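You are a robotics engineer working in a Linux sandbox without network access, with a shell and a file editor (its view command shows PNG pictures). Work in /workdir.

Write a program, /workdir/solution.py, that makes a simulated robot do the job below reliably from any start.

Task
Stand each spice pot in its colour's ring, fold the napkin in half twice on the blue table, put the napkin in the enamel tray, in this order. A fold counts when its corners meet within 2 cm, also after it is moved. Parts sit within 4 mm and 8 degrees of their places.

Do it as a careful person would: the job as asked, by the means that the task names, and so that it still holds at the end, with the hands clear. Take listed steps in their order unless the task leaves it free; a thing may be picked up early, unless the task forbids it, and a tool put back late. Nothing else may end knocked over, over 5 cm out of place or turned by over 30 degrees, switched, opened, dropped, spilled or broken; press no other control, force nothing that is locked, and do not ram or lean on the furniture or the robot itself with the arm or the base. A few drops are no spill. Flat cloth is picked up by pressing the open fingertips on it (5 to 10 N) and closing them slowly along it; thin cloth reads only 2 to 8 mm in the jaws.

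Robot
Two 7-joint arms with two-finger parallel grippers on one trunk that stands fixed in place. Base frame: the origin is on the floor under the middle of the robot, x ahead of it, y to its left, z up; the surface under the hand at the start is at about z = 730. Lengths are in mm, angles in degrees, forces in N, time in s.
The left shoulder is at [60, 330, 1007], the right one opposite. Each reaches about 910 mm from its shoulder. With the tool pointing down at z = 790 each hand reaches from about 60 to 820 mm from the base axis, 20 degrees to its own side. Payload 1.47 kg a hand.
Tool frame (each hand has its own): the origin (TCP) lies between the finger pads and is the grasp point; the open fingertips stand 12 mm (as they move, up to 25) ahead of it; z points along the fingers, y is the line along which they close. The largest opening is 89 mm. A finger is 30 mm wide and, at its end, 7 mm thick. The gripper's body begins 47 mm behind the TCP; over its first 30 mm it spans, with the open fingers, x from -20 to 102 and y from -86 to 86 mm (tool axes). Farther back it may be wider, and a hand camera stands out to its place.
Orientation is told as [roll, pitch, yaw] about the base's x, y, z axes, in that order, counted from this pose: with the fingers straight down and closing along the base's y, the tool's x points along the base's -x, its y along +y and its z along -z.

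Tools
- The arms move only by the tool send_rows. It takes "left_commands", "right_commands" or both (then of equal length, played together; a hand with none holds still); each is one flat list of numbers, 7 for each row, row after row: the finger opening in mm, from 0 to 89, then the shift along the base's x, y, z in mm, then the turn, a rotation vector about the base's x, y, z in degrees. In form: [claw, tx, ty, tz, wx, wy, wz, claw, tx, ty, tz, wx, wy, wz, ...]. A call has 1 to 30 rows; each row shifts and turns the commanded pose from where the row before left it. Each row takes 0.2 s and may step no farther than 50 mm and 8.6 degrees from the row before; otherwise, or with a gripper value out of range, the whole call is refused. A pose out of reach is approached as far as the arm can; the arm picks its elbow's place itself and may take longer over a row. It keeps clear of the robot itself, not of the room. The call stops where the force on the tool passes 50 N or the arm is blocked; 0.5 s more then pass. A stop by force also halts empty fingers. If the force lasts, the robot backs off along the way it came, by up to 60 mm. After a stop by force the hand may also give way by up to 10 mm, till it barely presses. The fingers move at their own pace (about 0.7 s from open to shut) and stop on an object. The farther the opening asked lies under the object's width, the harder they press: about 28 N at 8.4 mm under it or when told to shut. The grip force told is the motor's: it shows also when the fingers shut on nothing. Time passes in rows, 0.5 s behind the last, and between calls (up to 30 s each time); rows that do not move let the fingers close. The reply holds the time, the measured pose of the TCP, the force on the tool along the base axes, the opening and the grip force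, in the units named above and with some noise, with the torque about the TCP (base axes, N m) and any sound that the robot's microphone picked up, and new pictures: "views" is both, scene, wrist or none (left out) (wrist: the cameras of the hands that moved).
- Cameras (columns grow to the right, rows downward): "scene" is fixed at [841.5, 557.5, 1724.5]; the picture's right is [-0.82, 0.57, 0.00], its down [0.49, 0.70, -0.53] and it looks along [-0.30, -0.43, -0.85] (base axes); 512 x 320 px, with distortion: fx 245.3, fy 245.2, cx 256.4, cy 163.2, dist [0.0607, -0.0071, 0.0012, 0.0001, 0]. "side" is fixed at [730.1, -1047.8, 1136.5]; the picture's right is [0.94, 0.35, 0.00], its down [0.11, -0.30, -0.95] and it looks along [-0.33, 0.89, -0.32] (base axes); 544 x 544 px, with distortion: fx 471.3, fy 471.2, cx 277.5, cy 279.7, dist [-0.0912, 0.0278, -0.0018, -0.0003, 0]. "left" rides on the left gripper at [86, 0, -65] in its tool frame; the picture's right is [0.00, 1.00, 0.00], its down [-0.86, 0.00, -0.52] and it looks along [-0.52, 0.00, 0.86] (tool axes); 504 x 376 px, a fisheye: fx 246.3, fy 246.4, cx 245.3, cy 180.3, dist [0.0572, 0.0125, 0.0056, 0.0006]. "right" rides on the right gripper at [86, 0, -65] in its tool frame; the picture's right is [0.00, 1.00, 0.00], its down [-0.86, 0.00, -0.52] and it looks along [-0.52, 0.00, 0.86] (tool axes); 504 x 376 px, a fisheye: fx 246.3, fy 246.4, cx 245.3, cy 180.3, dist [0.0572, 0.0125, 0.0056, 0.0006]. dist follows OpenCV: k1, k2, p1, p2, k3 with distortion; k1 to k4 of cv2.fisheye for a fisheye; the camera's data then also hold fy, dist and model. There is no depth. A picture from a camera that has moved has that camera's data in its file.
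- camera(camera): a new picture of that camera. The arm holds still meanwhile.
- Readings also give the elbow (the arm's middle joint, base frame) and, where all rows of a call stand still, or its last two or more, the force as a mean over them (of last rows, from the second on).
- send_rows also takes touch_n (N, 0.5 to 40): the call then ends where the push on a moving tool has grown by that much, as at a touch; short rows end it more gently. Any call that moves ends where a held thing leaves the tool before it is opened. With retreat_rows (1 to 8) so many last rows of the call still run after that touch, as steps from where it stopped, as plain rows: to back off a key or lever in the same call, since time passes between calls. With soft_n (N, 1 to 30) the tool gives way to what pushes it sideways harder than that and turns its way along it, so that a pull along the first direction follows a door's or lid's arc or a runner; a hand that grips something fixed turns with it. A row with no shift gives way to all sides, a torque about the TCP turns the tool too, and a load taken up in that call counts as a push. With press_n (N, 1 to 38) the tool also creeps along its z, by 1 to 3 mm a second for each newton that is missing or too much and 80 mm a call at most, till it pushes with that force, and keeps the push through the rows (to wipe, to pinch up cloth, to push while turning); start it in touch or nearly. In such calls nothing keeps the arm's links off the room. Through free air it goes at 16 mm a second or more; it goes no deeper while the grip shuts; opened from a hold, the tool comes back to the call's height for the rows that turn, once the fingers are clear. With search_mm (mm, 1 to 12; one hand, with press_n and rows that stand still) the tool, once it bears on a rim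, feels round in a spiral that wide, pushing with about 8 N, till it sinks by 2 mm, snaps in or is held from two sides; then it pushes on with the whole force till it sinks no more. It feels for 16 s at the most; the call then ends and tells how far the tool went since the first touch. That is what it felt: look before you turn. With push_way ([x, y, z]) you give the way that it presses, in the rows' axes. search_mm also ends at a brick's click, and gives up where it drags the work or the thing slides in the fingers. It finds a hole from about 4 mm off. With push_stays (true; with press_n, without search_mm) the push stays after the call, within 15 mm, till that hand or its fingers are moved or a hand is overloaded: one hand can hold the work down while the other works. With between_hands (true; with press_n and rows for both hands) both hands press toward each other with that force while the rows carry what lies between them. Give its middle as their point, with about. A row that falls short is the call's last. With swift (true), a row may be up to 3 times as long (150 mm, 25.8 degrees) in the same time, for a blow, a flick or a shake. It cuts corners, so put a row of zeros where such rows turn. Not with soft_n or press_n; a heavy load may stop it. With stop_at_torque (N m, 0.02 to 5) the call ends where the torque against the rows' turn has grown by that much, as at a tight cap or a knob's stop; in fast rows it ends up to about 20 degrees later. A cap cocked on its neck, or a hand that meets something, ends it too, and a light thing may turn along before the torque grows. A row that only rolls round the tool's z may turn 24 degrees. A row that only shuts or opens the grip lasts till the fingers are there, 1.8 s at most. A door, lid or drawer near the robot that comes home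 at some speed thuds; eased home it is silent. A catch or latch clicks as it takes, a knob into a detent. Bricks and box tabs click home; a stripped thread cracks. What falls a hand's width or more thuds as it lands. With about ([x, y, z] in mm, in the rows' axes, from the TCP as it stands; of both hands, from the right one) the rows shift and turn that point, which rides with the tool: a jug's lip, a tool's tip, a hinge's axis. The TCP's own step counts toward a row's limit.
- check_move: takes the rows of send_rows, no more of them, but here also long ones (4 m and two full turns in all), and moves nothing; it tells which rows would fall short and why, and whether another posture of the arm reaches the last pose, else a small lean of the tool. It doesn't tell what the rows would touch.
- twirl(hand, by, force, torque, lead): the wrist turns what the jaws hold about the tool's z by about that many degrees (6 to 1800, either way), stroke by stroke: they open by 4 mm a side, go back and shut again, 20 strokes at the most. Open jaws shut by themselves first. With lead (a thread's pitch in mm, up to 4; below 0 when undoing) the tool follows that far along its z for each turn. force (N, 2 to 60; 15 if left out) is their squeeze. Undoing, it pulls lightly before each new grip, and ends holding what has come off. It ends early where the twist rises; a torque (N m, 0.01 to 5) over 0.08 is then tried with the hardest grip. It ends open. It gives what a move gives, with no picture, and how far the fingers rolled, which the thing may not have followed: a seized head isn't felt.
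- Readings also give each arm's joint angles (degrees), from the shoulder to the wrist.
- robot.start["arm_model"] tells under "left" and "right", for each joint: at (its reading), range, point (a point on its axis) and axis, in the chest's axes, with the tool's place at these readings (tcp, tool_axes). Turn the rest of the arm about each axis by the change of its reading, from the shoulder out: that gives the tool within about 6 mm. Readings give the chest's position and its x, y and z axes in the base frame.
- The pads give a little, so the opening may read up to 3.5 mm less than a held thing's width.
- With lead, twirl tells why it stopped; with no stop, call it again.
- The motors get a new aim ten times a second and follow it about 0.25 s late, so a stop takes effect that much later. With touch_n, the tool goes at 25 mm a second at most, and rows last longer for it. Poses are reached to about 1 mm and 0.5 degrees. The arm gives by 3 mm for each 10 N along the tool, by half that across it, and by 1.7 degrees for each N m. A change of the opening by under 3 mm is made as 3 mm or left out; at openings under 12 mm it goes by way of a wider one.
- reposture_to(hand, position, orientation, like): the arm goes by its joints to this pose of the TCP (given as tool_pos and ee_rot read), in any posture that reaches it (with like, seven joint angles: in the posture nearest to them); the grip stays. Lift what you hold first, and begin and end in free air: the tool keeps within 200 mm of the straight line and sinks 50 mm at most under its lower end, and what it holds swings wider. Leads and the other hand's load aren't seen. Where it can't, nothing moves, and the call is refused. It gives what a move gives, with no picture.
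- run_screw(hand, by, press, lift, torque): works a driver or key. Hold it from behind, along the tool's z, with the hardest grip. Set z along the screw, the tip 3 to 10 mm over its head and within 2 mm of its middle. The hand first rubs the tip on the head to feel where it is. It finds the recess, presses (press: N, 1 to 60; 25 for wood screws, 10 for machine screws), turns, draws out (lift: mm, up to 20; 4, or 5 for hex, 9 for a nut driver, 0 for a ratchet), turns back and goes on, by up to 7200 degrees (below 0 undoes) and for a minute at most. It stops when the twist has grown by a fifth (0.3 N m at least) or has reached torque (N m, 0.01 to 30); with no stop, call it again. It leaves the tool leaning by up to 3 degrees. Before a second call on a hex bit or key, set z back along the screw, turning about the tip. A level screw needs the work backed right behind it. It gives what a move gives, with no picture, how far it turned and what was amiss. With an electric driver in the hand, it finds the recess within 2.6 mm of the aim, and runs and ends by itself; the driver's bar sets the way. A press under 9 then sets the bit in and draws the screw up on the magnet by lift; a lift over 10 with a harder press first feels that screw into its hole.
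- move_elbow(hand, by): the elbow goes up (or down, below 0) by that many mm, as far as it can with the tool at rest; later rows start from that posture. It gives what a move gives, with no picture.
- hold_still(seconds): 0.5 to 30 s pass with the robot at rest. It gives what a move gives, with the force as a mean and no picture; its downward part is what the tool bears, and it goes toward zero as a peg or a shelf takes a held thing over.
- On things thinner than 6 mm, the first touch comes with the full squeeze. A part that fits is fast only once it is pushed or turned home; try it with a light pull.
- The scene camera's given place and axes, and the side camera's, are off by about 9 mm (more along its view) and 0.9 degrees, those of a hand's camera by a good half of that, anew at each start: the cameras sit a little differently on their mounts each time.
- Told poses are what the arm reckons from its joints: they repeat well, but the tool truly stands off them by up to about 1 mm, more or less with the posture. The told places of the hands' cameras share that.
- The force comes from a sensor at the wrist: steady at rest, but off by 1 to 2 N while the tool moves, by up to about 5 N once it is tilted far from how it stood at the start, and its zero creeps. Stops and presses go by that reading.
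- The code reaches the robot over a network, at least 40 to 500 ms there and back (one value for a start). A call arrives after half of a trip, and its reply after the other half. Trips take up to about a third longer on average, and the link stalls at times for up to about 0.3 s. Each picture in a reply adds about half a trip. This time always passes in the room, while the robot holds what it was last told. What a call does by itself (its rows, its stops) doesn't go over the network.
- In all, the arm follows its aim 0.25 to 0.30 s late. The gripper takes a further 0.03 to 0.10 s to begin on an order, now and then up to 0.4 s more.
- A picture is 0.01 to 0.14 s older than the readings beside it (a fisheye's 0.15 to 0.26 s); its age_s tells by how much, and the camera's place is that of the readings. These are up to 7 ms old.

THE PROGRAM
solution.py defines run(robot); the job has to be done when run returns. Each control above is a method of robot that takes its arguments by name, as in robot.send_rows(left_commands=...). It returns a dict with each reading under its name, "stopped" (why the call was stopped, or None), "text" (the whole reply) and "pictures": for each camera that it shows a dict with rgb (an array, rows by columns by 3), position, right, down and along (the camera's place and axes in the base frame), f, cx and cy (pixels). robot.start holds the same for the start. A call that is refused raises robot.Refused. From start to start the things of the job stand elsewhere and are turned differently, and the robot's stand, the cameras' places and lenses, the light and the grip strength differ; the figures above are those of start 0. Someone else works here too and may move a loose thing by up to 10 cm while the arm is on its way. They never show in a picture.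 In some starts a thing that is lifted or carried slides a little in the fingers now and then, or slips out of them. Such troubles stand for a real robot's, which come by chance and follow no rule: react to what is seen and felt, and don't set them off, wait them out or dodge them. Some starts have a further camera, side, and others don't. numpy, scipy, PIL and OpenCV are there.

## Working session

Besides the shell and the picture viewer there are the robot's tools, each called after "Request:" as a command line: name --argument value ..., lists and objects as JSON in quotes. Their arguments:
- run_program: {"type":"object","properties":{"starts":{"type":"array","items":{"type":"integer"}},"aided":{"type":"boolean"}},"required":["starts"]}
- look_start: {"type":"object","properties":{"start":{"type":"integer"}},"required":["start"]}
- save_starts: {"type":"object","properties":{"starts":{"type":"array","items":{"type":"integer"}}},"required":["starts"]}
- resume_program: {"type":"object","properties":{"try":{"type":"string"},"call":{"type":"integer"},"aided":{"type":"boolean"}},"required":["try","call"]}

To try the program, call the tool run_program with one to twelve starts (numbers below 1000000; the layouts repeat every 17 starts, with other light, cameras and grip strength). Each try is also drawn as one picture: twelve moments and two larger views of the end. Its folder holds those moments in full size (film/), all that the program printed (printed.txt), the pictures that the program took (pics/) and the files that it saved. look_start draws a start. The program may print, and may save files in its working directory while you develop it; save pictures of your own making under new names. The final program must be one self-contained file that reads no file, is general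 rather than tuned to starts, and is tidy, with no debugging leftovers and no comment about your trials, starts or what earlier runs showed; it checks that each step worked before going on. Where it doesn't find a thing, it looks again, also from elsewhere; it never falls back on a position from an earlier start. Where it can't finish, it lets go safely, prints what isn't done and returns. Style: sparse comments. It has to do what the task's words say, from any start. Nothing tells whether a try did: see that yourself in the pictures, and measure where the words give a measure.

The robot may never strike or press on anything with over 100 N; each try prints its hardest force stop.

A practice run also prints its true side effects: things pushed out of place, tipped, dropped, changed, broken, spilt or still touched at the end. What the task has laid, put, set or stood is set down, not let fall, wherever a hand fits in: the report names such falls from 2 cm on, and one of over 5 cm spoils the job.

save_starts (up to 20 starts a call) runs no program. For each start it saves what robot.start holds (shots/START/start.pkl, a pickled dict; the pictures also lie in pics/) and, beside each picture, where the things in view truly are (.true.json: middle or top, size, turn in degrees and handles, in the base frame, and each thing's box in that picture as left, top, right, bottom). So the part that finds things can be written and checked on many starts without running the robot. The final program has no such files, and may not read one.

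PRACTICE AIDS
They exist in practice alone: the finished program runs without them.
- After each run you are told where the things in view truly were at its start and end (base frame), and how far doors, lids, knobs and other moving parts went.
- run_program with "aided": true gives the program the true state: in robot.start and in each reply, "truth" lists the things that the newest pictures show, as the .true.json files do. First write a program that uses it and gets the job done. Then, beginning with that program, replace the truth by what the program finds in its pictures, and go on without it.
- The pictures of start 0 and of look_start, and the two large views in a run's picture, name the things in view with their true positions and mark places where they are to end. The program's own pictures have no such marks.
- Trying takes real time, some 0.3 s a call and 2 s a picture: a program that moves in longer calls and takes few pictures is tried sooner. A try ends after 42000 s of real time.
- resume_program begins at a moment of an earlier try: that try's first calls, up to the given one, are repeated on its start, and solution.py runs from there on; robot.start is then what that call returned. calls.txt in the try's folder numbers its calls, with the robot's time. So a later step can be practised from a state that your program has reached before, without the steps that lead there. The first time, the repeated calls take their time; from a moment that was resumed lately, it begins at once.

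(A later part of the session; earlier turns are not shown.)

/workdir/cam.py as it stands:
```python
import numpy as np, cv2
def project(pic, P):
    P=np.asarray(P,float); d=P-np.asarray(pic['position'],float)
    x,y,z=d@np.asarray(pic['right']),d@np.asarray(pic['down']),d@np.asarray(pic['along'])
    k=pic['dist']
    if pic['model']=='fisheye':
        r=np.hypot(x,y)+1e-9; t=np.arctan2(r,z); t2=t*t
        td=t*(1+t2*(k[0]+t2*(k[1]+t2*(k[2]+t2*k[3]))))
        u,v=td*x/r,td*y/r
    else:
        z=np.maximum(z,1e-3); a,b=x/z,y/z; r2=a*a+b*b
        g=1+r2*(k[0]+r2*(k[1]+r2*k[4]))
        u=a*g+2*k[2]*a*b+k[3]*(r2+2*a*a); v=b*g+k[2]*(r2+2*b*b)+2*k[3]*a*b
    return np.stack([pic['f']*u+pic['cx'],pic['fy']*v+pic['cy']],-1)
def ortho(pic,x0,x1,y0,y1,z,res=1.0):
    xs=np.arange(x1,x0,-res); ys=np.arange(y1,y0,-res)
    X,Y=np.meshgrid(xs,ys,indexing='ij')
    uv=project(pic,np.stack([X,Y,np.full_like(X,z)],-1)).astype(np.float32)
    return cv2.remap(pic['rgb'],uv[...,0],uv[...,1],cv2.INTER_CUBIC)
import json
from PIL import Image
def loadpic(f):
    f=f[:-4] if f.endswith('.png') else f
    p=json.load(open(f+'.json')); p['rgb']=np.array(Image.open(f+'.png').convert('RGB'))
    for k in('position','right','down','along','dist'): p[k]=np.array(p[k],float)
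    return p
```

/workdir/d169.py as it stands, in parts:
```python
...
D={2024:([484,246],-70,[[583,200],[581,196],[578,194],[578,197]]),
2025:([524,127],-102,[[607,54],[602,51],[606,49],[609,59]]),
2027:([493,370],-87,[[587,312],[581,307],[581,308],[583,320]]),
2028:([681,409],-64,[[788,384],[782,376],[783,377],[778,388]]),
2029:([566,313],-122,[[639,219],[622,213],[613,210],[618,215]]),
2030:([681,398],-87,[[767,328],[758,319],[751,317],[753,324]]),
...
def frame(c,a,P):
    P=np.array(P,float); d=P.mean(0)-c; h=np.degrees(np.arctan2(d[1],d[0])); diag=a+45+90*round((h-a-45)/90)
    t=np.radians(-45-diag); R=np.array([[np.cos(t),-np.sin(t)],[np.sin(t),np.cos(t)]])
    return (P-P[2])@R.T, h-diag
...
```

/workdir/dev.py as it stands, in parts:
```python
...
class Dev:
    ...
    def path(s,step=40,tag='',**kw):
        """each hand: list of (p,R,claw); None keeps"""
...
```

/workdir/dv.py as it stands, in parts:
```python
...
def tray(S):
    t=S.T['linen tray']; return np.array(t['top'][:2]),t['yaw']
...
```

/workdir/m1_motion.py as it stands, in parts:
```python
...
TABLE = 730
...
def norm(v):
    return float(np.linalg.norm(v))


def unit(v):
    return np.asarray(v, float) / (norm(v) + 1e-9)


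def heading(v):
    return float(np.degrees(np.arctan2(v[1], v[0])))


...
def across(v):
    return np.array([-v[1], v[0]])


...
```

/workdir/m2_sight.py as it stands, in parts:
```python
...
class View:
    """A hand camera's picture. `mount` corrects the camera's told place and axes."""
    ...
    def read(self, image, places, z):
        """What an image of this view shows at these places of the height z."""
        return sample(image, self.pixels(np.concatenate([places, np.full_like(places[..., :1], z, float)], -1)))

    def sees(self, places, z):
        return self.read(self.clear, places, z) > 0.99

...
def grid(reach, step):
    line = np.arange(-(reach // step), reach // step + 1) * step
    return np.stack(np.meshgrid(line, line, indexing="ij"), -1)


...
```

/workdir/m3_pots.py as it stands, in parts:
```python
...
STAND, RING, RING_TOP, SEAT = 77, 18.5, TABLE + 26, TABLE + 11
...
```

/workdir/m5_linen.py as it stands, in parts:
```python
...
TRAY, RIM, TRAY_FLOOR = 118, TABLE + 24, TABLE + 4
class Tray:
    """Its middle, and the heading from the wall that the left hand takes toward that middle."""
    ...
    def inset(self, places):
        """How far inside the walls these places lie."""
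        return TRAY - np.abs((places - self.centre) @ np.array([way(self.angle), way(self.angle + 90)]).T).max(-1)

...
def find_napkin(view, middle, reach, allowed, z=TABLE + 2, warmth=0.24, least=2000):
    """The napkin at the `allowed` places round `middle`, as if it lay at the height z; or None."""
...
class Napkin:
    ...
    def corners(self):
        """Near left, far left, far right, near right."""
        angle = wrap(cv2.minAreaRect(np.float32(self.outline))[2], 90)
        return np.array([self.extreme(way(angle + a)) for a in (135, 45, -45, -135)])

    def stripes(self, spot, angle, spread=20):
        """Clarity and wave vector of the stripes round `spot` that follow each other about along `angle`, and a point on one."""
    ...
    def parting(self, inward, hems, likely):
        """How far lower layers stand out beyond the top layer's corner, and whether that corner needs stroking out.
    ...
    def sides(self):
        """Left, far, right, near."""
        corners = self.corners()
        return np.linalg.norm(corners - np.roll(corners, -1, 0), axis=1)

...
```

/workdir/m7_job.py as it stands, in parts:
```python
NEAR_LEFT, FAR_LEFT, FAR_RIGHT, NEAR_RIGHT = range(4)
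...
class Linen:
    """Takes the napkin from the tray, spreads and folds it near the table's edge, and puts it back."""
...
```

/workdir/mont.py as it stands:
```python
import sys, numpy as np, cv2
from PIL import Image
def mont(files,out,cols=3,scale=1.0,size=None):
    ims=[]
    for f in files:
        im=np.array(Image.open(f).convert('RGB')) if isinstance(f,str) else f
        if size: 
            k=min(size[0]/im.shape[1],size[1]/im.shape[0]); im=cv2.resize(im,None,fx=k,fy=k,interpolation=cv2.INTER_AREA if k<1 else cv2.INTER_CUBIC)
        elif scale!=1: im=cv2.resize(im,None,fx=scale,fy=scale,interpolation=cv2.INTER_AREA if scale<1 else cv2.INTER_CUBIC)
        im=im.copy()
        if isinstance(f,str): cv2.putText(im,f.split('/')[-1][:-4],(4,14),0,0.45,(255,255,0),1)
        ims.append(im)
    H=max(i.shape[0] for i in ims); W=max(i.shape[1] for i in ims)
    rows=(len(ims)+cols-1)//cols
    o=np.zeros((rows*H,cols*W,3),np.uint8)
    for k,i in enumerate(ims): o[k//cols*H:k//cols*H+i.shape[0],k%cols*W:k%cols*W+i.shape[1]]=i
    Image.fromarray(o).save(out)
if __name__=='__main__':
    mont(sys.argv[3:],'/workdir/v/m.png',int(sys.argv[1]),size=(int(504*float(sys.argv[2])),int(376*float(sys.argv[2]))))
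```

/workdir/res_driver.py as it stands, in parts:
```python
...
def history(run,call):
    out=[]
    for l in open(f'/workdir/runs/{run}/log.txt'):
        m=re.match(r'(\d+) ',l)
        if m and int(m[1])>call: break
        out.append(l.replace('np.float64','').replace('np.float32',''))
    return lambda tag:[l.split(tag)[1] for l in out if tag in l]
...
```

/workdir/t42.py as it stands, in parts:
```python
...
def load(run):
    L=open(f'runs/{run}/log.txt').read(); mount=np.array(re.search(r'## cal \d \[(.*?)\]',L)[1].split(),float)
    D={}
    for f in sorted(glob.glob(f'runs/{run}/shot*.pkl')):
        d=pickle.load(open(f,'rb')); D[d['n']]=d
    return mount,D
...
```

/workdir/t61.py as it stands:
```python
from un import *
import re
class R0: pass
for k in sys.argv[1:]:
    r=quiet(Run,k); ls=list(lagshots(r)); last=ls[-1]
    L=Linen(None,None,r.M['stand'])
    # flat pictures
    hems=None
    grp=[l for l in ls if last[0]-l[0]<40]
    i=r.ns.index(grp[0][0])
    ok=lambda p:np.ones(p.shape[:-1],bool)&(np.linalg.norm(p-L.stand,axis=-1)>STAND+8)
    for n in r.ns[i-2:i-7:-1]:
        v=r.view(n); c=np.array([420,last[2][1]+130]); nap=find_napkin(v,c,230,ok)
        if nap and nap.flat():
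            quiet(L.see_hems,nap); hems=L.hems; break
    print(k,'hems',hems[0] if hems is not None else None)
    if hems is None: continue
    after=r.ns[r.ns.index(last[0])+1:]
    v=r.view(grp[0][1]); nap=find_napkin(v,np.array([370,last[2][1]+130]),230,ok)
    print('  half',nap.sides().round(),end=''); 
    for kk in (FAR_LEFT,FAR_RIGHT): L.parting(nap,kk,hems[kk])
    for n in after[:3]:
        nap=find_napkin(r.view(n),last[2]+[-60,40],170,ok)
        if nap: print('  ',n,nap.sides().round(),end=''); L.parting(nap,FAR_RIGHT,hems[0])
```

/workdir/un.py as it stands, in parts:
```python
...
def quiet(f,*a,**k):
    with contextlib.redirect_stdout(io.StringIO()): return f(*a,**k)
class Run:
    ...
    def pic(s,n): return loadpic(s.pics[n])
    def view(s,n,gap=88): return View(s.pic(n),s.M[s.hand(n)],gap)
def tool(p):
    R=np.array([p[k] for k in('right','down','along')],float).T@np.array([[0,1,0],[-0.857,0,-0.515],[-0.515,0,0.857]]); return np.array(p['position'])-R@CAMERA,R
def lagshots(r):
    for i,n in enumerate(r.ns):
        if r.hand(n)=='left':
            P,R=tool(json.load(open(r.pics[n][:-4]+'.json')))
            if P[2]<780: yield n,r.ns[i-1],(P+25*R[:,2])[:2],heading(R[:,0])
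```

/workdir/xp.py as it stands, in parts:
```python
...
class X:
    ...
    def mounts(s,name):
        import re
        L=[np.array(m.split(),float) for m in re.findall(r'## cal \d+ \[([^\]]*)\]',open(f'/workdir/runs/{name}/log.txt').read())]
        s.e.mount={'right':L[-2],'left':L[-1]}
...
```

View /workdir/v/m.png

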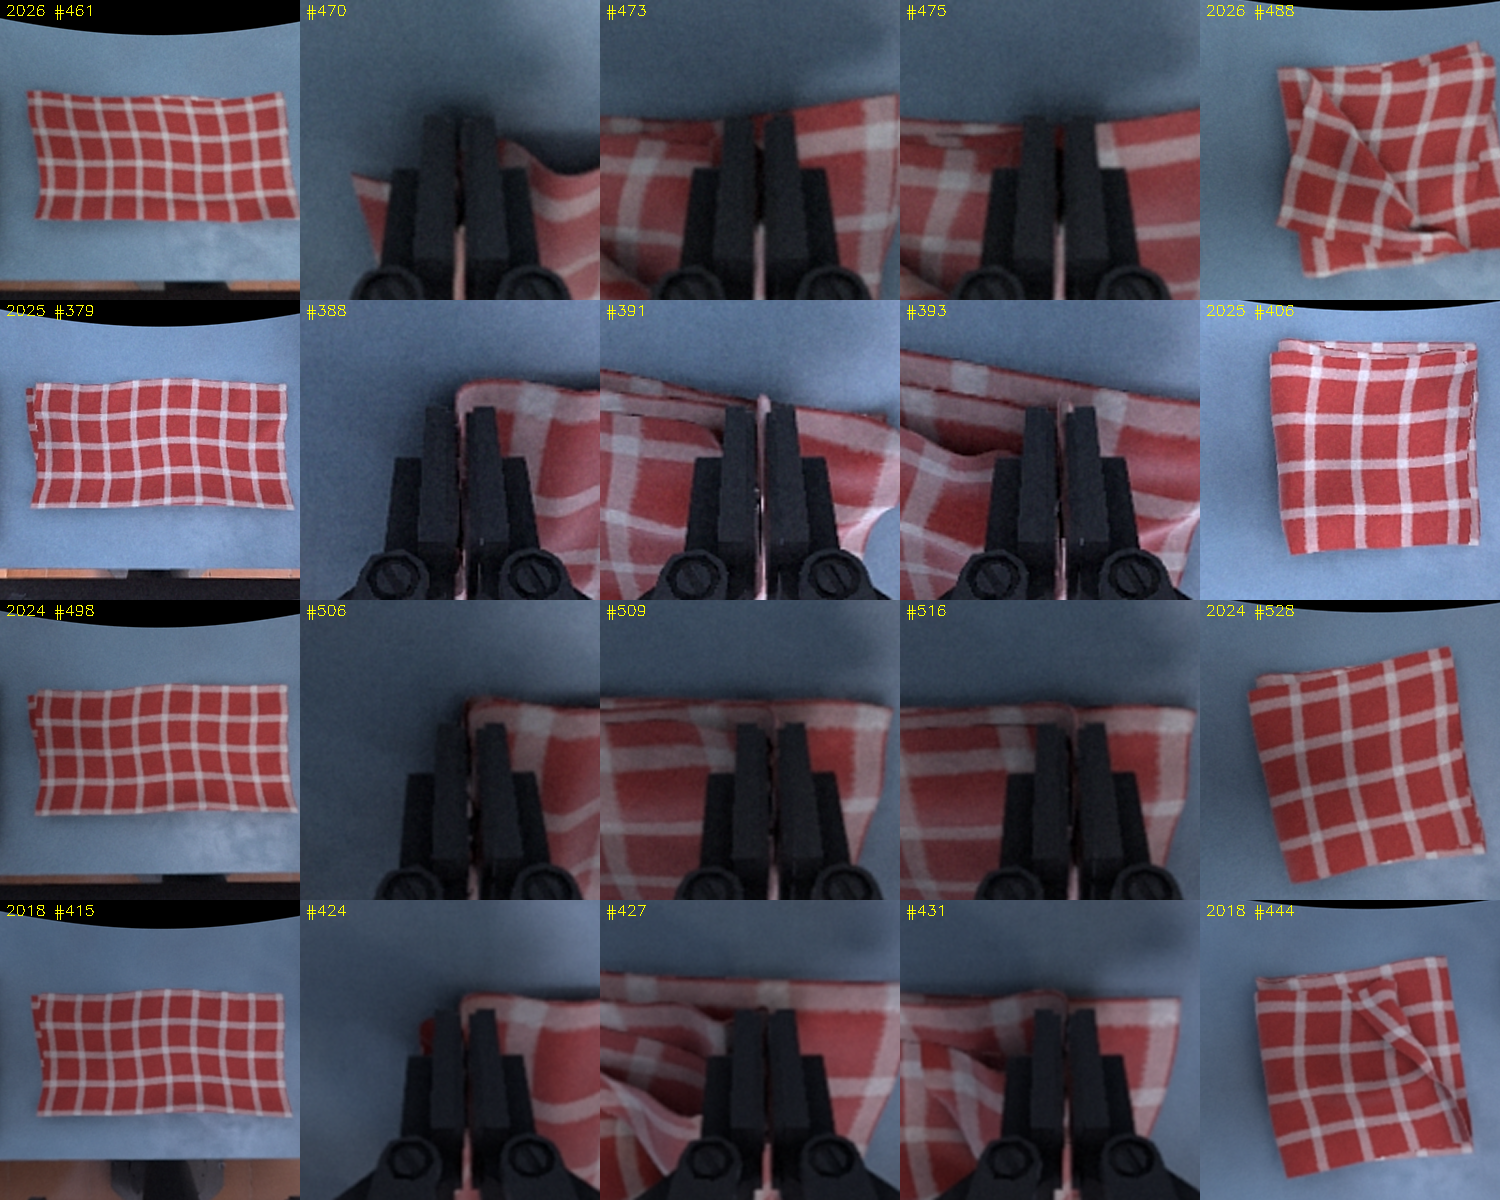

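```bash
cd /workdir && sed -n '/^class View/,/^class Eyes/p' m2_sight.py && cat > t63.py <<'E'
from un import *
import re
res=[];ims=[]
for d in sorted(glob.glob('runs/1[2-6][0-9]_start*')):
    k=d[5:]
    fs=sorted(glob.glob(d+'/pics/*_left.png'))
    for f in fs:
        if '/000_' in f: continue
        P,R=tool(json.load(open(f[:-4]+'.json')))
        if not(P[2]<765 and abs(heading(R[:,0]))<30): continue
        p=loadpic(f); mf=d+'/mounts.pkl'
        v=View(p,pickle.load(open(mf,'rb'))['left'] if os.path.exists(mf) else np.zeros(6),2.5)
        tip=(P+25*R[:,2])[:2]; back=-unit(R[:2,0]); inward=np.array([back,-across(back)])
        def fr(pl):
            t=v.read(v.tint,tip+pl@inward,TABLE+1); return (t[...,0]-t[...,1]>0.2),v.sees(tip+pl@inward,TABLE+1)
        if fr(grid(10,1)+[20,80])[0].mean()>0.3 or fr(grid(10,1)+[20,-60])[0].mean()<0.3: continue
        a,_=fr(grid(12,1)+[2,19]); b,s=fr(grid(18,1)+[14,25]); c,s2=fr(grid(24,1)+[18,31])
        res.append((round(b.mean(),3),k,os.path.basename(f)[:3],round(a.mean(),3),round((b&s).mean(),3),round(c.mean(),3),f))
res.sort()
print(len(res)); 
for r in res[::-1][:70]: print(*r[:-1])
pickle.dump(res,open('scoops.pkl','wb'))
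E
time python3 t63.py
```

```text
class View:
    """A hand camera's picture. `mount` corrects the camera's told place and axes."""

    def __init__(self, picture, mount, gap):
        self.picture, self.image = picture, picture["rgb"].astype(np.float32)
        self.focal, self.centre = np.array([picture["f"], picture["fy"]]), np.array([picture["cx"], picture["cy"]])
        self.angles = np.linspace(0, np.pi, 1000)
        self.radii = self.angles * np.polyval([*picture["dist"][::-1], 1], self.angles ** 2)
        self.told = np.array([picture[k] for k in ("right", "down", "along")], float).T
        self.names = None
        self.aim(np.zeros(6))
        self.clear = self.unhidden(gap)
        self.aim(mount)
        light = np.log(cv2.GaussianBlur(self.image, (0, 0), 0.8) + 8)
        tint = np.dstack([light[..., 0] - light[..., 1], light[..., 2] - light[..., 1], light.mean(-1) / 2])
        blue = (self.clear > 0) & (abs(tint[..., 0] + 0.22) < 0.16) & (abs(tint[..., 1] - 0.18) < 0.12)
        self.tint = tint - np.median(tint[blue | ~blue.any()], 0)

    def aim(self, mount):
        self.place, self.axes = self.picture["position"] + self.told @ mount[:3], self.told @ turn(mount[3:])

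    def unhidden(self, gap):
        """1 where the picture shows neither the open gripper nor the lens's rim."""
        rows, columns = np.indices(self.image.shape[:2])
        clear = np.uint8((np.hypot(columns - self.centre[0], rows - self.centre[1]) < 1.17 * self.focal[0]) & (rows < 325))
        tool = self.told @ np.array([[0, 1, 0], [-0.857, 0, -0.515], [-0.515, 0, 0.857]])
        for side in (-1, 1) * (gap > 16):
            outline = [(gap / 2 - 4, reach_of_tips(gap) + 4), (gap / 2 + 13, reach_of_tips(gap) + 4), (gap / 2 - 8, -47),
                       (gap / 2 + 32, -25), (95, -47)]
            corners = [[x, side * y, z] for x in (-20, 20) for y, z in outline] - CAMERA
            cv2.fillConvexPoly(clear, cv2.convexHull(np.int32(self.pixels(self.place + corners @ tool.T))), 0)
        clear[[0, -1]] = clear[:, [0, -1]] = 0
        return clear.astype(np.float32)

    def pixels(self, points):
        local = (points - self.place) @ self.axes
        aside = np.hypot(local[..., 0], local[..., 1]) + 1e-9
        radius = np.interp(np.arctan2(aside, local[..., 2]), self.angles, self.radii)
        return local[..., :2] * (radius / aside)[..., None] * self.focal + self.centre

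    def ground(self, pixels, z):
        """Where these pixels' rays meet the height z."""
        flat = (pixels - self.centre) / self.focal
        radius = np.hypot(flat[..., 0], flat[..., 1])[..., None] + 1e-9
        angle = np.interp(radius, self.radii, self.angles)
        rays = np.concatenate([flat * np.sin(angle) / radius, np.cos(angle)], -1) @ self.axes.T
        return self.place[:2] + rays[..., :2] * (z - self.place[2]) / np.minimum(rays[..., 2:], -0.05)

    def read(self, image, places, z):
        """What an image of this view shows at these places of the height z."""
        return sample(image, self.pixels(np.concatenate([places, np.full_like(places[..., :1], z, float)], -1)))

    def sees(self, places, z):
        return self.read(self.clear, places, z) > 0.99

    def paint(self, colour):
        """1 where the picture is nearer to this colour than to any other."""
        if self.names is None:
            self.names = nearest_tint(self.tint)
        return (self.names == NAMES.index(colour)) * self.clear

    def snap(self, points, normals, reach=2.5):
        """The shift that lays these outline points on the picture's edges."""
        steps, shift = np.arange(-reach, reach + 0.1, 0.25), np.zeros(2)
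        smooth = cv2.GaussianBlur(self.image, (0, 0), 0.7)
        for _ in range(2):
            lines = points[:, None] + shift + normals[:, None] * steps[:, None]
            slope = np.linalg.norm(sample(smooth, lines + 0.7 * normals[:, None]) - sample(smooth, lines - 0.7 * normals[:, None]), axis=-1)
            peak = np.maximum(slope - 0.6 * slope.max(1, keepdims=True), 1e-6)
            offset, weight = peak @ steps / peak.sum(1), np.minimum(slope.max(1) / 15, 1) * sample(self.clear, points)
            shift += least_squares(lambda s: np.r_[weight * (normals @ s - offset), 0.1 * s], [0, 0], loss="cauchy", f_scale=0.5).x
        return shift


def grid(reach, step):
    line = np.arange(-(reach // step), reach // step + 1) * step
    return np.stack(np.meshgrid(line, line, indexing="ij"), -1)


def spot_filter(radius, width, step):
    """Averages over a ring; over a disc if `radius` is 0."""
    kernel = np.float32(abs(np.linalg.norm(grid(radius + width + step, step), axis=-1) - radius) <= width)
    return kernel / kernel.sum()


class Eyes:
78
0.714 126_start703 174 0.915 0.714 0.546
0.711 127_start703 174 0.915 0.711 0.544
0.671 135_start751 190 0.88 0.671 0.45
0.543 139_start751 190 0.624 0.543 0.361
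0.535 140_start1021 520 0.344 0.535 0.368
0.531 134_start751 190 0.699 0.531 0.37
0.513 123_start703 176 0.642 0.513 0.397
0.507 132_start751 190 0.661 0.507 0.328
0.505 133_start751 199 0.648 0.505 0.324
0.501 127_start703 176 0.566 0.501 0.399
0.48 126_start703 176 0.581 0.48 0.387
0.328 122_start703 174 0.61 0.328 0.23
0.279 123_start703 178 0.33 0.279 0.226
0.275 123_start703 182 0.59 0.275 0.179
0.263 126_start703 178 0.294 0.263 0.212
0.253 127_start703 178 0.253 0.253 0.203
0.237 125_start703 175 0.486 0.237 0.16
0.205 146_start2018 580 0.298 0.205 0.118
0.161 133_start751 194 0.182 0.161 0.131
0.149 128_start722 187 0.45 0.149 0.106
0.139 169_start2026 470 0.003 0.139 0.114
0.137 128_start729 177 0.346 0.137 0.102
0.131 128_start721 188 0.154 0.131 0.125
0.121 126_start703 180 0.112 0.121 0.099
0.096 123_start703 180 0.09 0.096 0.083
0.08 146_start2016 341 0.048 0.08 0.074
0.08 127_start703 180 0.058 0.08 0.068
0.069 146_start2018 424 0.15 0.069 0.039
0.069 128_start720 186 0.048 0.069 0.059
0.066 140_start1031 337 0.251 0.066 0.047
0.047 145_start1031 338 0.179 0.047 0.034
0.047 143_start1031 338 0.179 0.047 0.034
0.028 141_start1031 338 0.062 0.028 0.016
0.026 127_start703 182 0.002 0.026 0.029
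0.026 124_start703 175 0.006 0.026 0.027
0.023 126_start703 182 0.002 0.023 0.026
0.014 133_start751 196 0.042 0.014 0.01
0.012 128_start725 163 0.0 0.012 0.014
0.006 140_start1024 361 0.003 0.006 0.01
0.0 169_start2035 417 0.0 0.0 0.0
0.0 169_start2034 339 0.0 0.0 0.0
0.0 169_start2033 431 0.0 0.0 0.0
0.0 169_start2032 571 0.0 0.0 0.0
0.0 169_start2030 366 0.0 0.0 0.0
0.0 169_start2029 333 0.0 0.0 0.0
0.0 169_start2028 342 0.0 0.0 0.0
0.0 169_start2027 363 0.0 0.0 0.0
0.0 169_start2025 388 0.0 0.0 0.0
0.0 169_start2024 506 0.0 0.0 0.0
0.0 148_start1031 338 0.011 0.0 0.001
0.0 147_start1031 338 0.0 0.0 0.0
0.0 146_start2023 367 0.0 0.0 0.0
0.0 146_start2022 403 0.0 0.0 0.0
0.0 146_start2021 511 0.0 0.0 0.0
0.0 146_start2019 327 0.0 0.0 0.0
0.0 146_start2018 586 0.0 0.0 0.001
0.0 146_start2017 343 0.0 0.0 0.0
0.0 146_start2015 360 0.0 0.0 0.0
0.0 146_start2014 475 0.0 0.0 0.0
0.0 146_start2013 348 0.0 0.0 0.0
0.0 146_start2012 328 0.0 0.0 0.0
0.0 145_start1031 344 0.0 0.0 0.0
0.0 144_start1031 338 0.0 0.0 0.0
0.0 140_start2009 923 0.0 0.0 0.0
0.0 140_start2009 781 0.0 0.0 0.0
0.0 140_start2009 121 0.0 0.0 0.0
0.0 140_start1029 839 0.0 0.0 0.0
0.0 140_start1026 328 0.0 0.0 0.005
0.0 140_start1025 457 0.0 0.0 0.0
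0.0 140_start1022 363 0.0 0.0 0.0
real	0m5.213s
user	0m4.807s
sys	0m0.338s
```

```bash
cd /workdir && cat > t64.py <<'E'
from un import *
import re
from d169 import D,frame
for s in sorted(D)+[2026]:
    k=f'169_start{s}'; r=quiet(Run,k); ls=list(lagshots(r)); last=ls[-1]
    L=Linen(None,None,r.M['stand'])
    after=r.ns[r.ns.index(last[0])+1:]; zs=[round(tool(json.load(open(r.pics[n][:-4]+'.json')))[0][2]) for n in after]
    i=[j for j in range(1,len(zs)) if zs[j]<950 and zs[j-1]>1000][0]; n=after[i]
    p=r.pic(n); c=np.array(p['position'])+np.array(p['along'])*(730-p['position'][2])/p['along'][2]
    v=r.view(n); tray=quiet(find_tray,r.view(after[i-1]),Tray(c[:2],-169),110)
    nap=find_napkin(v,tray.centre,200,lambda q:tray.inset(q)>-60,TRAY_FLOOR+4,0.5)
    Q=frame(*D[s])[0] if s in D else np.zeros((4,2))
    print(s,n,nap.sides().round(),'area %.3f'%nap.area,'truth',Q[0].round(),round(max(np.linalg.norm(p-q) for p in Q for q in Q),1),end=''); L.parting(nap,NEAR_RIGHT,np.array([15,15] if s!=2026 else [15,5]))
E
python3 t64.py
```

```text
2024 560 [159. 161. 167. 170.] area 0.228 truth [7. 4.] 7.8   ## parting [5.2 1.2] 0.0
2025 438 [157. 168. 160. 164.] area 0.228 truth [-0.  5.] 10.6   ## parting [6.1 2.7] 0.0
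2027 411 [143. 158. 170. 168.] area 0.217 truth [6. 4.] 13.2   ## parting [7.2 1.3] 0.0
2028 390 [143. 155. 166. 174.] area 0.219 truth [8. 4.] 12.6   ## parting [7.2 1. ] 0.0
2029 399 [160. 150. 160. 184.] area 0.228 truth [17. 21.] 27.5   ## parting [10.4  1.9] 0.0
2030 413 [151. 157. 168. 177.] area 0.231 truth [17. 10.] 19.4   ## parting [12.6  0.2] 0.0
2031 374 [147. 162. 172. 167.] area 0.230 truth [ 5. -4.] 13.2   ## parting [2.1 2.1] 0.0
2032 618 [149. 163. 171. 171.] area 0.227 truth [ 0. -4.] 14.9   ## parting [-0.2  1.8] 0.0
2033 478 [144. 160. 174. 173.] area 0.229 truth [18. 13.] 21.8   ## parting [16.5 -0.8] 0.0
2034 389 [147. 161. 161. 167.] area 0.220 truth [ 8. 10.] 12.8   ## parting [15.4  1.3] 0.0
2035 465 [151. 167. 157. 170.] area 0.229 truth [11. 12.] 16.2   ## parting [4.9 2.2] 0.0
2026 519 [159. 156. 172. 167.] area 0.231 truth [0. 0.] 0.0   ## parting [ 4.4 23.2] 0.0
```

```bash
cd /workdir && sed -e 's/for s in sorted(D)+\[2026\]/for s in range(2012,2024)/; s/169_start/146_start/' t64.py > t65.py && python3 t65.py 2>&1 | tail -14; python3 t61.py $(for s in $(seq 2012 2023); do echo 146_start$s; done) 2>&1 | grep -v '^   ##' | grep -v half | tail -50; for r in runs/128_start* runs/140_start*; do echo "$r: $(grep -E -A1 '## quarter' $r/printed.txt | grep -v '^--' | tr -s ' ' | sed 's/## //g' | tr '\n' ' ' | cut -c1-330)"; done
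```

```text
Traceback (most recent call last):
  File "/workdir/t65.py", line 11, in <module>
    nap=find_napkin(v,tray.centre,200,lambda q:tray.inset(q)>-60,TRAY_FLOOR+4,0.5)
                      ^^^^^^^^^^^
AttributeError: 'NoneType' object has no attribute 'centre'
146_start2012 hems [15. 15.]
   351 [182. 161. 172. 161.]   ## parting [-6.9 16.1] 8.9
   355 [186. 157. 170. 158.]   ## parting [-9.  12.5] 5.3
   378 [169. 169. 101. 155.]   ## parting [ 8.  27.1] 0.0
146_start2013 hems [15. 15.]
   364 [173. 171. 178. 161.]   ## parting [2.  1.1] 0.0
   377 [132. 165. 176. 177.]   ## parting [2.  4.5] 0.0
146_start2014 hems [15. 15.]
   492 [171. 170. 181. 166.]   ## parting [2.2 1.8] 0.0
   505 [137. 168. 177. 186.]   ## parting [2.6 4. ] 0.2
146_start2015 hems [15. 15.]
   379 [174. 172. 171. 171.]   ## parting [-4.8  8.1] 2.1
   391 [132. 160. 169. 179.]   ## parting [ 9.7 10. ] 7.6
146_start2016 hems [15. 15.]
   359 [175. 164. 182. 157.]   ## parting [1.3 4.8] 0.0
   372 [136. 162. 176. 172.]   ## parting [2.4 3.1] 0.6
146_start2017 hems [15. 15.]
   361 [172. 175. 176. 168.]   ## parting [1.8 5.6] 0.0
   373 [128. 165. 171. 183.]   ## parting [2.9 3.8] 0.6
146_start2018 hems None
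146_start2019 hems [15. 15.]
   347 [172. 167. 169. 166.]   ## parting [1.2 3.3] 0.0
   360 [129. 171. 168. 185.]   ## parting [3.2 2.9] 1.4
146_start2020 hems [15. 15.]
   421 [178. 165. 172. 162.]   ## parting [3.5 1.9] 0.0
   434 [128. 160. 171. 174.]   ## parting [ 3.6 -0.2] 1.6
146_start2021 hems [15. 15.]
   529 [171. 171. 169. 168.]   ## parting [ 1.1 12.1] 0.0
   541 [135. 160. 167. 171.]   ## parting [1.  9.2] 0.8
146_start2022 hems [15. 15.]
   423 [175. 172. 174. 172.]   ## parting [ 1.3 13.4] 0.0
   435 [128. 162. 169. 177.]   ## parting [ 2.8 10. ] 0.2
146_start2023 hems [15. 15.]
   383 [176. 176. 179. 157.]   ## parting [ 0.1 18.3] 2.4
   396 [129. 181. 173. 176.]   ## parting [17.8 20.4] 4.6
runs/128_start720: 
runs/128_start721: 
runs/128_start722: 
runs/128_start723: 
runs/128_start724: 
runs/128_start725: 
runs/128_start726: 
runs/128_start727: 
runs/128_start728: 
runs/128_start729: 
runs/128_start730: 
runs/128_start731: 
runs/140_start1020: 
runs/140_start1021: 
runs/140_start1022: 
runs/140_start1024: 
runs/140_start1025: 
runs/140_start1026: 
runs/140_start1027: 
runs/140_start1028: 
runs/140_start1029: 
runs/140_start1030: 
runs/140_start1031: 
runs/140_start2009: 
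```

```bash
cd /workdir && cat > t65.py <<'E'
from un import *
ims=[]
for k in sys.argv[1:]:
  try:
    r=quiet(Run,k); ls=list(lagshots(r)); last=ls[-1]
    L=Linen(None,None,r.M['stand'])
    after=r.ns[r.ns.index(last[0])+1:]; zs=[round(tool(json.load(open(r.pics[n][:-4]+'.json')))[0][2]) for n in after]
    i=[j for j in range(1,len(zs)) if zs[j]<950 and zs[j-1]>1000][0]; n=after[i]
    p=r.pic(n); c=np.array(p['position'])+np.array(p['along'])*(730-p['position'][2])/p['along'][2]
    v=r.view(n); tray=quiet(find_tray,r.view(after[i-1]),Tray(c[:2],-169),110)
    nap=find_napkin(v,tray.centre,200,lambda q:tray.inset(q)>-60,TRAY_FLOOR+4,0.5)
    print(k,n,nap.sides().round(),'area %.3f'%nap.area,end=''); L.parting(nap,NEAR_RIGHT,np.array([15,15]))
    c=tray.centre; im=ortho(p,c[0]-130,c[0]+130,c[1]-130,c[1]+130,738,260/250).copy(); cv2.putText(im,k[-4:],(5,15),0,0.5,(255,255,0),1); ims.append(cv2.resize(im,(250,250)))
  except Exception as e: print(k,repr(e))
mont(ims,'v/m.png',6)
E
python3 t65.py $(for s in $(seq 2012 2023); do echo 146_start$s; done) $(for s in $(seq 2024 2035); do echo 169_start$s; done) | head -12; grep -v '##' runs/146_start20{12,15,18,23}/printed.txt; for r in runs/140_start{1021,1029,2009}; do grep -v '##' $r/printed.txt | head; done
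```

```text
146_start2012 AttributeError("'NoneType' object has no attribute 'centre'")
146_start2013 396 [155. 162. 158. 175.] area 0.220   ## parting [7.1 1.6] 0.0
146_start2014 524 [155. 149. 172. 170.] area 0.224   ## parting [5.7 2.3] 0.0
146_start2015 410 [154. 157. 163. 160.] area 0.214   ## parting [12.1 -7.1] 2.7
146_start2016 391 [152. 156. 164. 167.] area 0.216   ## parting [8.5 1.9] 0.0
146_start2017 393 [155. 163. 161. 164.] area 0.223   ## parting [14.6  1.2] 0.0
146_start2018 637 [149. 138. 176. 168.] area 0.218   ## parting [11.   0.1] 0.0
146_start2019 379 [152. 156. 171. 170.] area 0.223   ## parting [8.2 1.2] 0.0
146_start2020 453 [159. 170. 153. 166.] area 0.230   ## parting [8.9 0.8] 0.0
146_start2021 560 [165. 154. 167. 161.] area 0.218   ## parting [18.9  1.3] 0.5
146_start2022 454 [166. 163. 160. 165.] area 0.231   ## parting [20.2  1.2] 0.0
146_start2023 415 [152. 161. 151. 171.] area 0.224   ## parting [10.6  0.9] 0.0
runs/146_start2012/printed.txt:Trouble: the second fold's corners do not meet
runs/146_start2012/printed.txt:Trouble: a pinch caught no cloth
runs/146_start2012/printed.txt:Trouble: the napkin does not lie flat
runs/146_start2012/printed.txt:Trouble: the napkin could not be spread out
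runs/146_start2012/printed.txt:Trouble: the napkin could not be spread out
runs/146_start2012/printed.txt:Not done: the napkin is not folded in the tray: the napkin could not be spread out
runs/146_start2015/printed.txt:Trouble: the napkin's corners have drifted apart in the tray
runs/146_start2015/printed.txt:Trouble: the fingers could not be set on the napkin
runs/146_start2015/printed.txt:Trouble: the fingers could not be set on the napkin
runs/146_start2015/printed.txt:Trouble: a hand could not get over the napkin
runs/146_start2015/printed.txt:Trouble: the fingers could not be set on the napkin
runs/146_start2015/printed.txt:Trouble: a hand could not get over the napkin
runs/146_start2015/printed.txt:Trouble: the fingers could not be set on the napkin
runs/146_start2015/printed.txt:Trouble: the fingers could not be set on the napkin
runs/146_start2015/printed.txt:Trouble: the fingers could not be set on the napkin
runs/146_start2015/printed.txt:Trouble: the napkin could not be spread out
runs/146_start2015/printed.txt:Not done: the napkin is not folded in the tray: the napkin could not be spread out
runs/146_start2018/printed.txt:Trouble: the white pot slipped from the fingers
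runs/146_start2018/printed.txt:Trouble: a pinch caught no cloth
runs/146_start2018/printed.txt:Trouble: the second fold's corners do not meet
runs/146_start2018/printed.txt:Trouble: the fingers could not be set on the napkin
runs/146_start2018/printed.txt:Done.
runs/146_start2023/printed.txt:Trouble: the green pot does not stand there
runs/146_start2023/printed.txt:Done.
```

View /workdir/v/m.png

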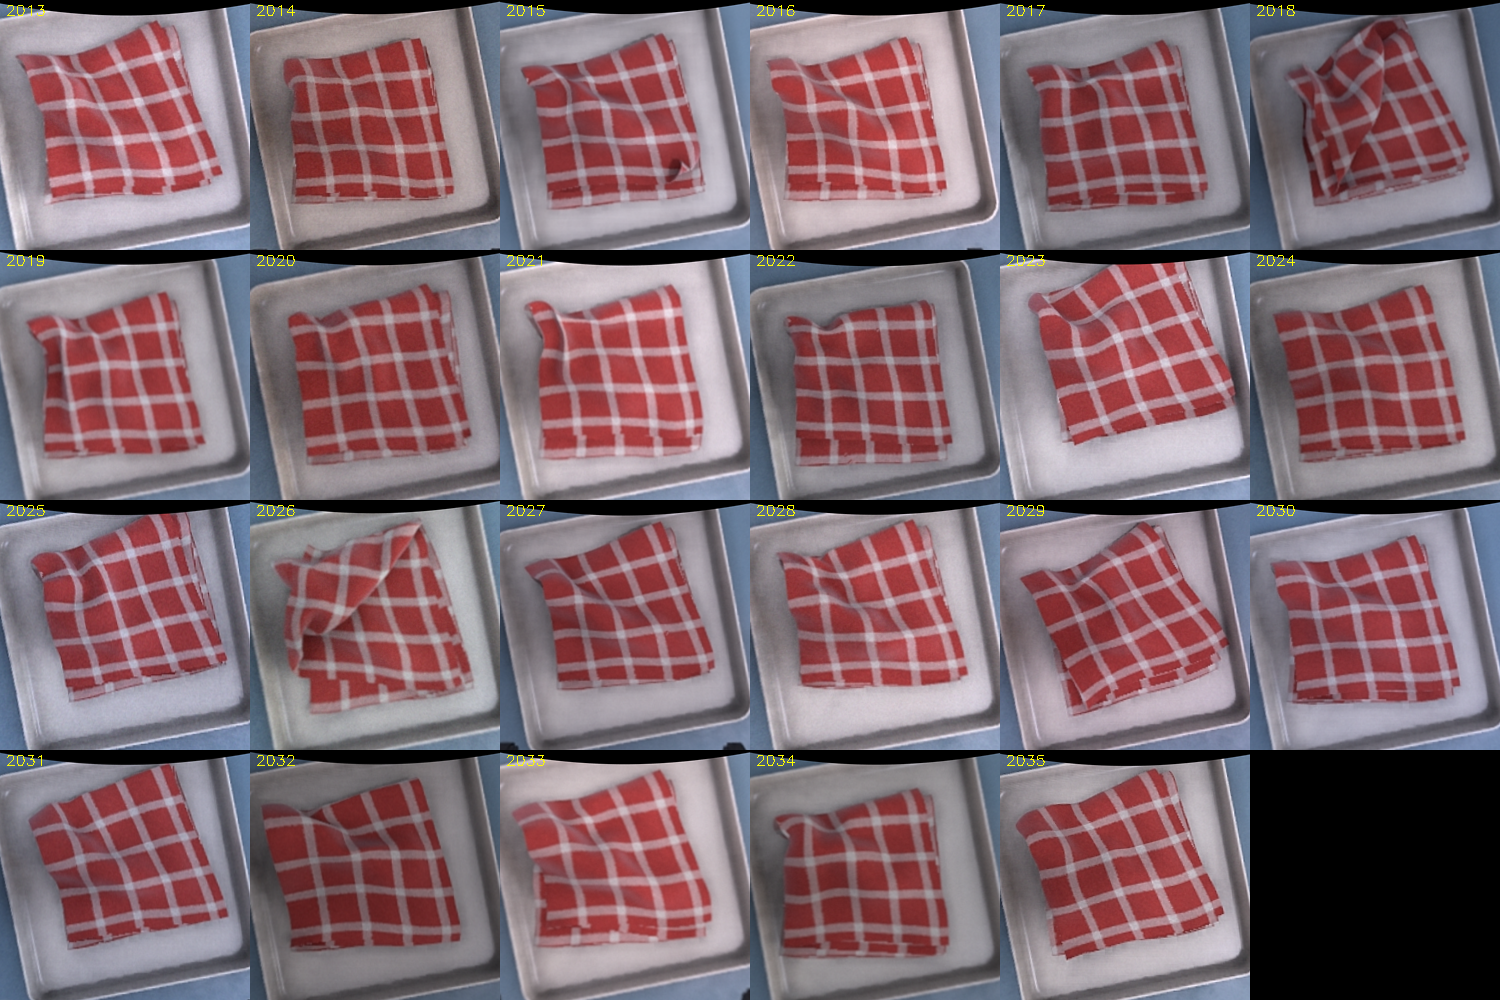

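```bash
cd /workdir && cat > t66.py <<'E'
from un import *
for k in sys.argv[1:]:
    r=quiet(Run,k); ls=list(lagshots(r)); L=Linen(None,None,r.M['stand'])
    lasts=[l for l,m in zip(ls,ls[1:]+[None]) if m is None or m[0]-l[0]>14]
    for last in lasts:
        n=r.ns[r.ns.index(last[0])+1]
        ok=lambda p:(np.linalg.norm(p-L.stand,axis=-1)>STAND+8)
        nap=find_napkin(r.view(n),last[2]+[-60,40],170,ok)
        if not nap: continue
        inward=L.inward(nap.corners(),FAR_RIGHT)
        print(k,n,[[round(nap.stripes(nap.middle+s*inward.sum(0),heading(d),10)[0],2) for d in inward] for s in (-20,0,30)])
E
python3 t66.py $(for s in $(seq 2012 2023); do echo 146_start$s; done) $(for s in $(seq 2024 2035); do echo 169_start$s; done) | sed 's/np.float64//g'
```

```text
146_start2012 351 [[(0.26), (0.21)], [(0.23), (0.22)], [(0.39), (0.39)]]
146_start2013 364 [[(0.38), (0.38)], [(0.38), (0.38)], [(0.39), (0.38)]]
146_start2014 492 [[(0.38), (0.38)], [(0.38), (0.38)], [(0.39), (0.38)]]
146_start2015 379 [[(0.38), (0.39)], [(0.38), (0.39)], [(0.39), (0.4)]]
146_start2016 359 [[(0.38), (0.39)], [(0.38), (0.39)], [(0.39), (0.39)]]
146_start2017 361 [[(0.38), (0.39)], [(0.39), (0.39)], [(0.39), (0.39)]]
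146_start2018 444 [[(0.27), (0.27)], [(0.36), (0.38)], [(0.39), (0.39)]]
146_start2018 606 [[(0.41), (0.35)], [(0.43), (0.21)], [(0.4), (0.31)]]
146_start2019 347 [[(0.4), (0.39)], [(0.4), (0.39)], [(0.4), (0.4)]]
146_start2020 421 [[(0.39), (0.39)], [(0.39), (0.39)], [(0.39), (0.39)]]
146_start2021 529 [[(0.4), (0.4)], [(0.39), (0.4)], [(0.39), (0.41)]]
146_start2022 423 [[(0.39), (0.4)], [(0.39), (0.4)], [(0.39), (0.4)]]
146_start2023 383 [[(0.39), (0.38)], [(0.38), (0.38)], [(0.38), (0.38)]]
169_start2024 528 [[(0.39), (0.38)], [(0.39), (0.38)], [(0.39), (0.39)]]
169_start2025 406 [[(0.39), (0.37)], [(0.38), (0.38)], [(0.38), (0.38)]]
169_start2026 488 [[(0.41), (0.28)], [(0.37), (0.19)], [(0.32), (0.26)]]
169_start2027 379 [[(0.39), (0.39)], [(0.39), (0.38)], [(0.39), (0.39)]]
169_start2028 358 [[(0.39), (0.39)], [(0.38), (0.39)], [(0.39), (0.39)]]
169_start2029 351 [[(0.38), (0.39)], [(0.39), (0.38)], [(0.38), (0.38)]]
169_start2030 381 [[(0.38), (0.39)], [(0.38), (0.39)], [(0.39), (0.39)]]
169_start2031 342 [[(0.38), (0.38)], [(0.38), (0.38)], [(0.38), (0.39)]]
169_start2032 587 [[(0.39), (0.38)], [(0.38), (0.38)], [(0.39), (0.38)]]
169_start2033 447 [[(0.38), (0.4)], [(0.39), (0.4)], [(0.4), (0.39)]]
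169_start2034 357 [[(0.39), (0.41)], [(0.39), (0.4)], [(0.39), (0.4)]]
169_start2035 433 [[(0.37), (0.38)], [(0.38), (0.37)], [(0.38), (0.38)]]
```

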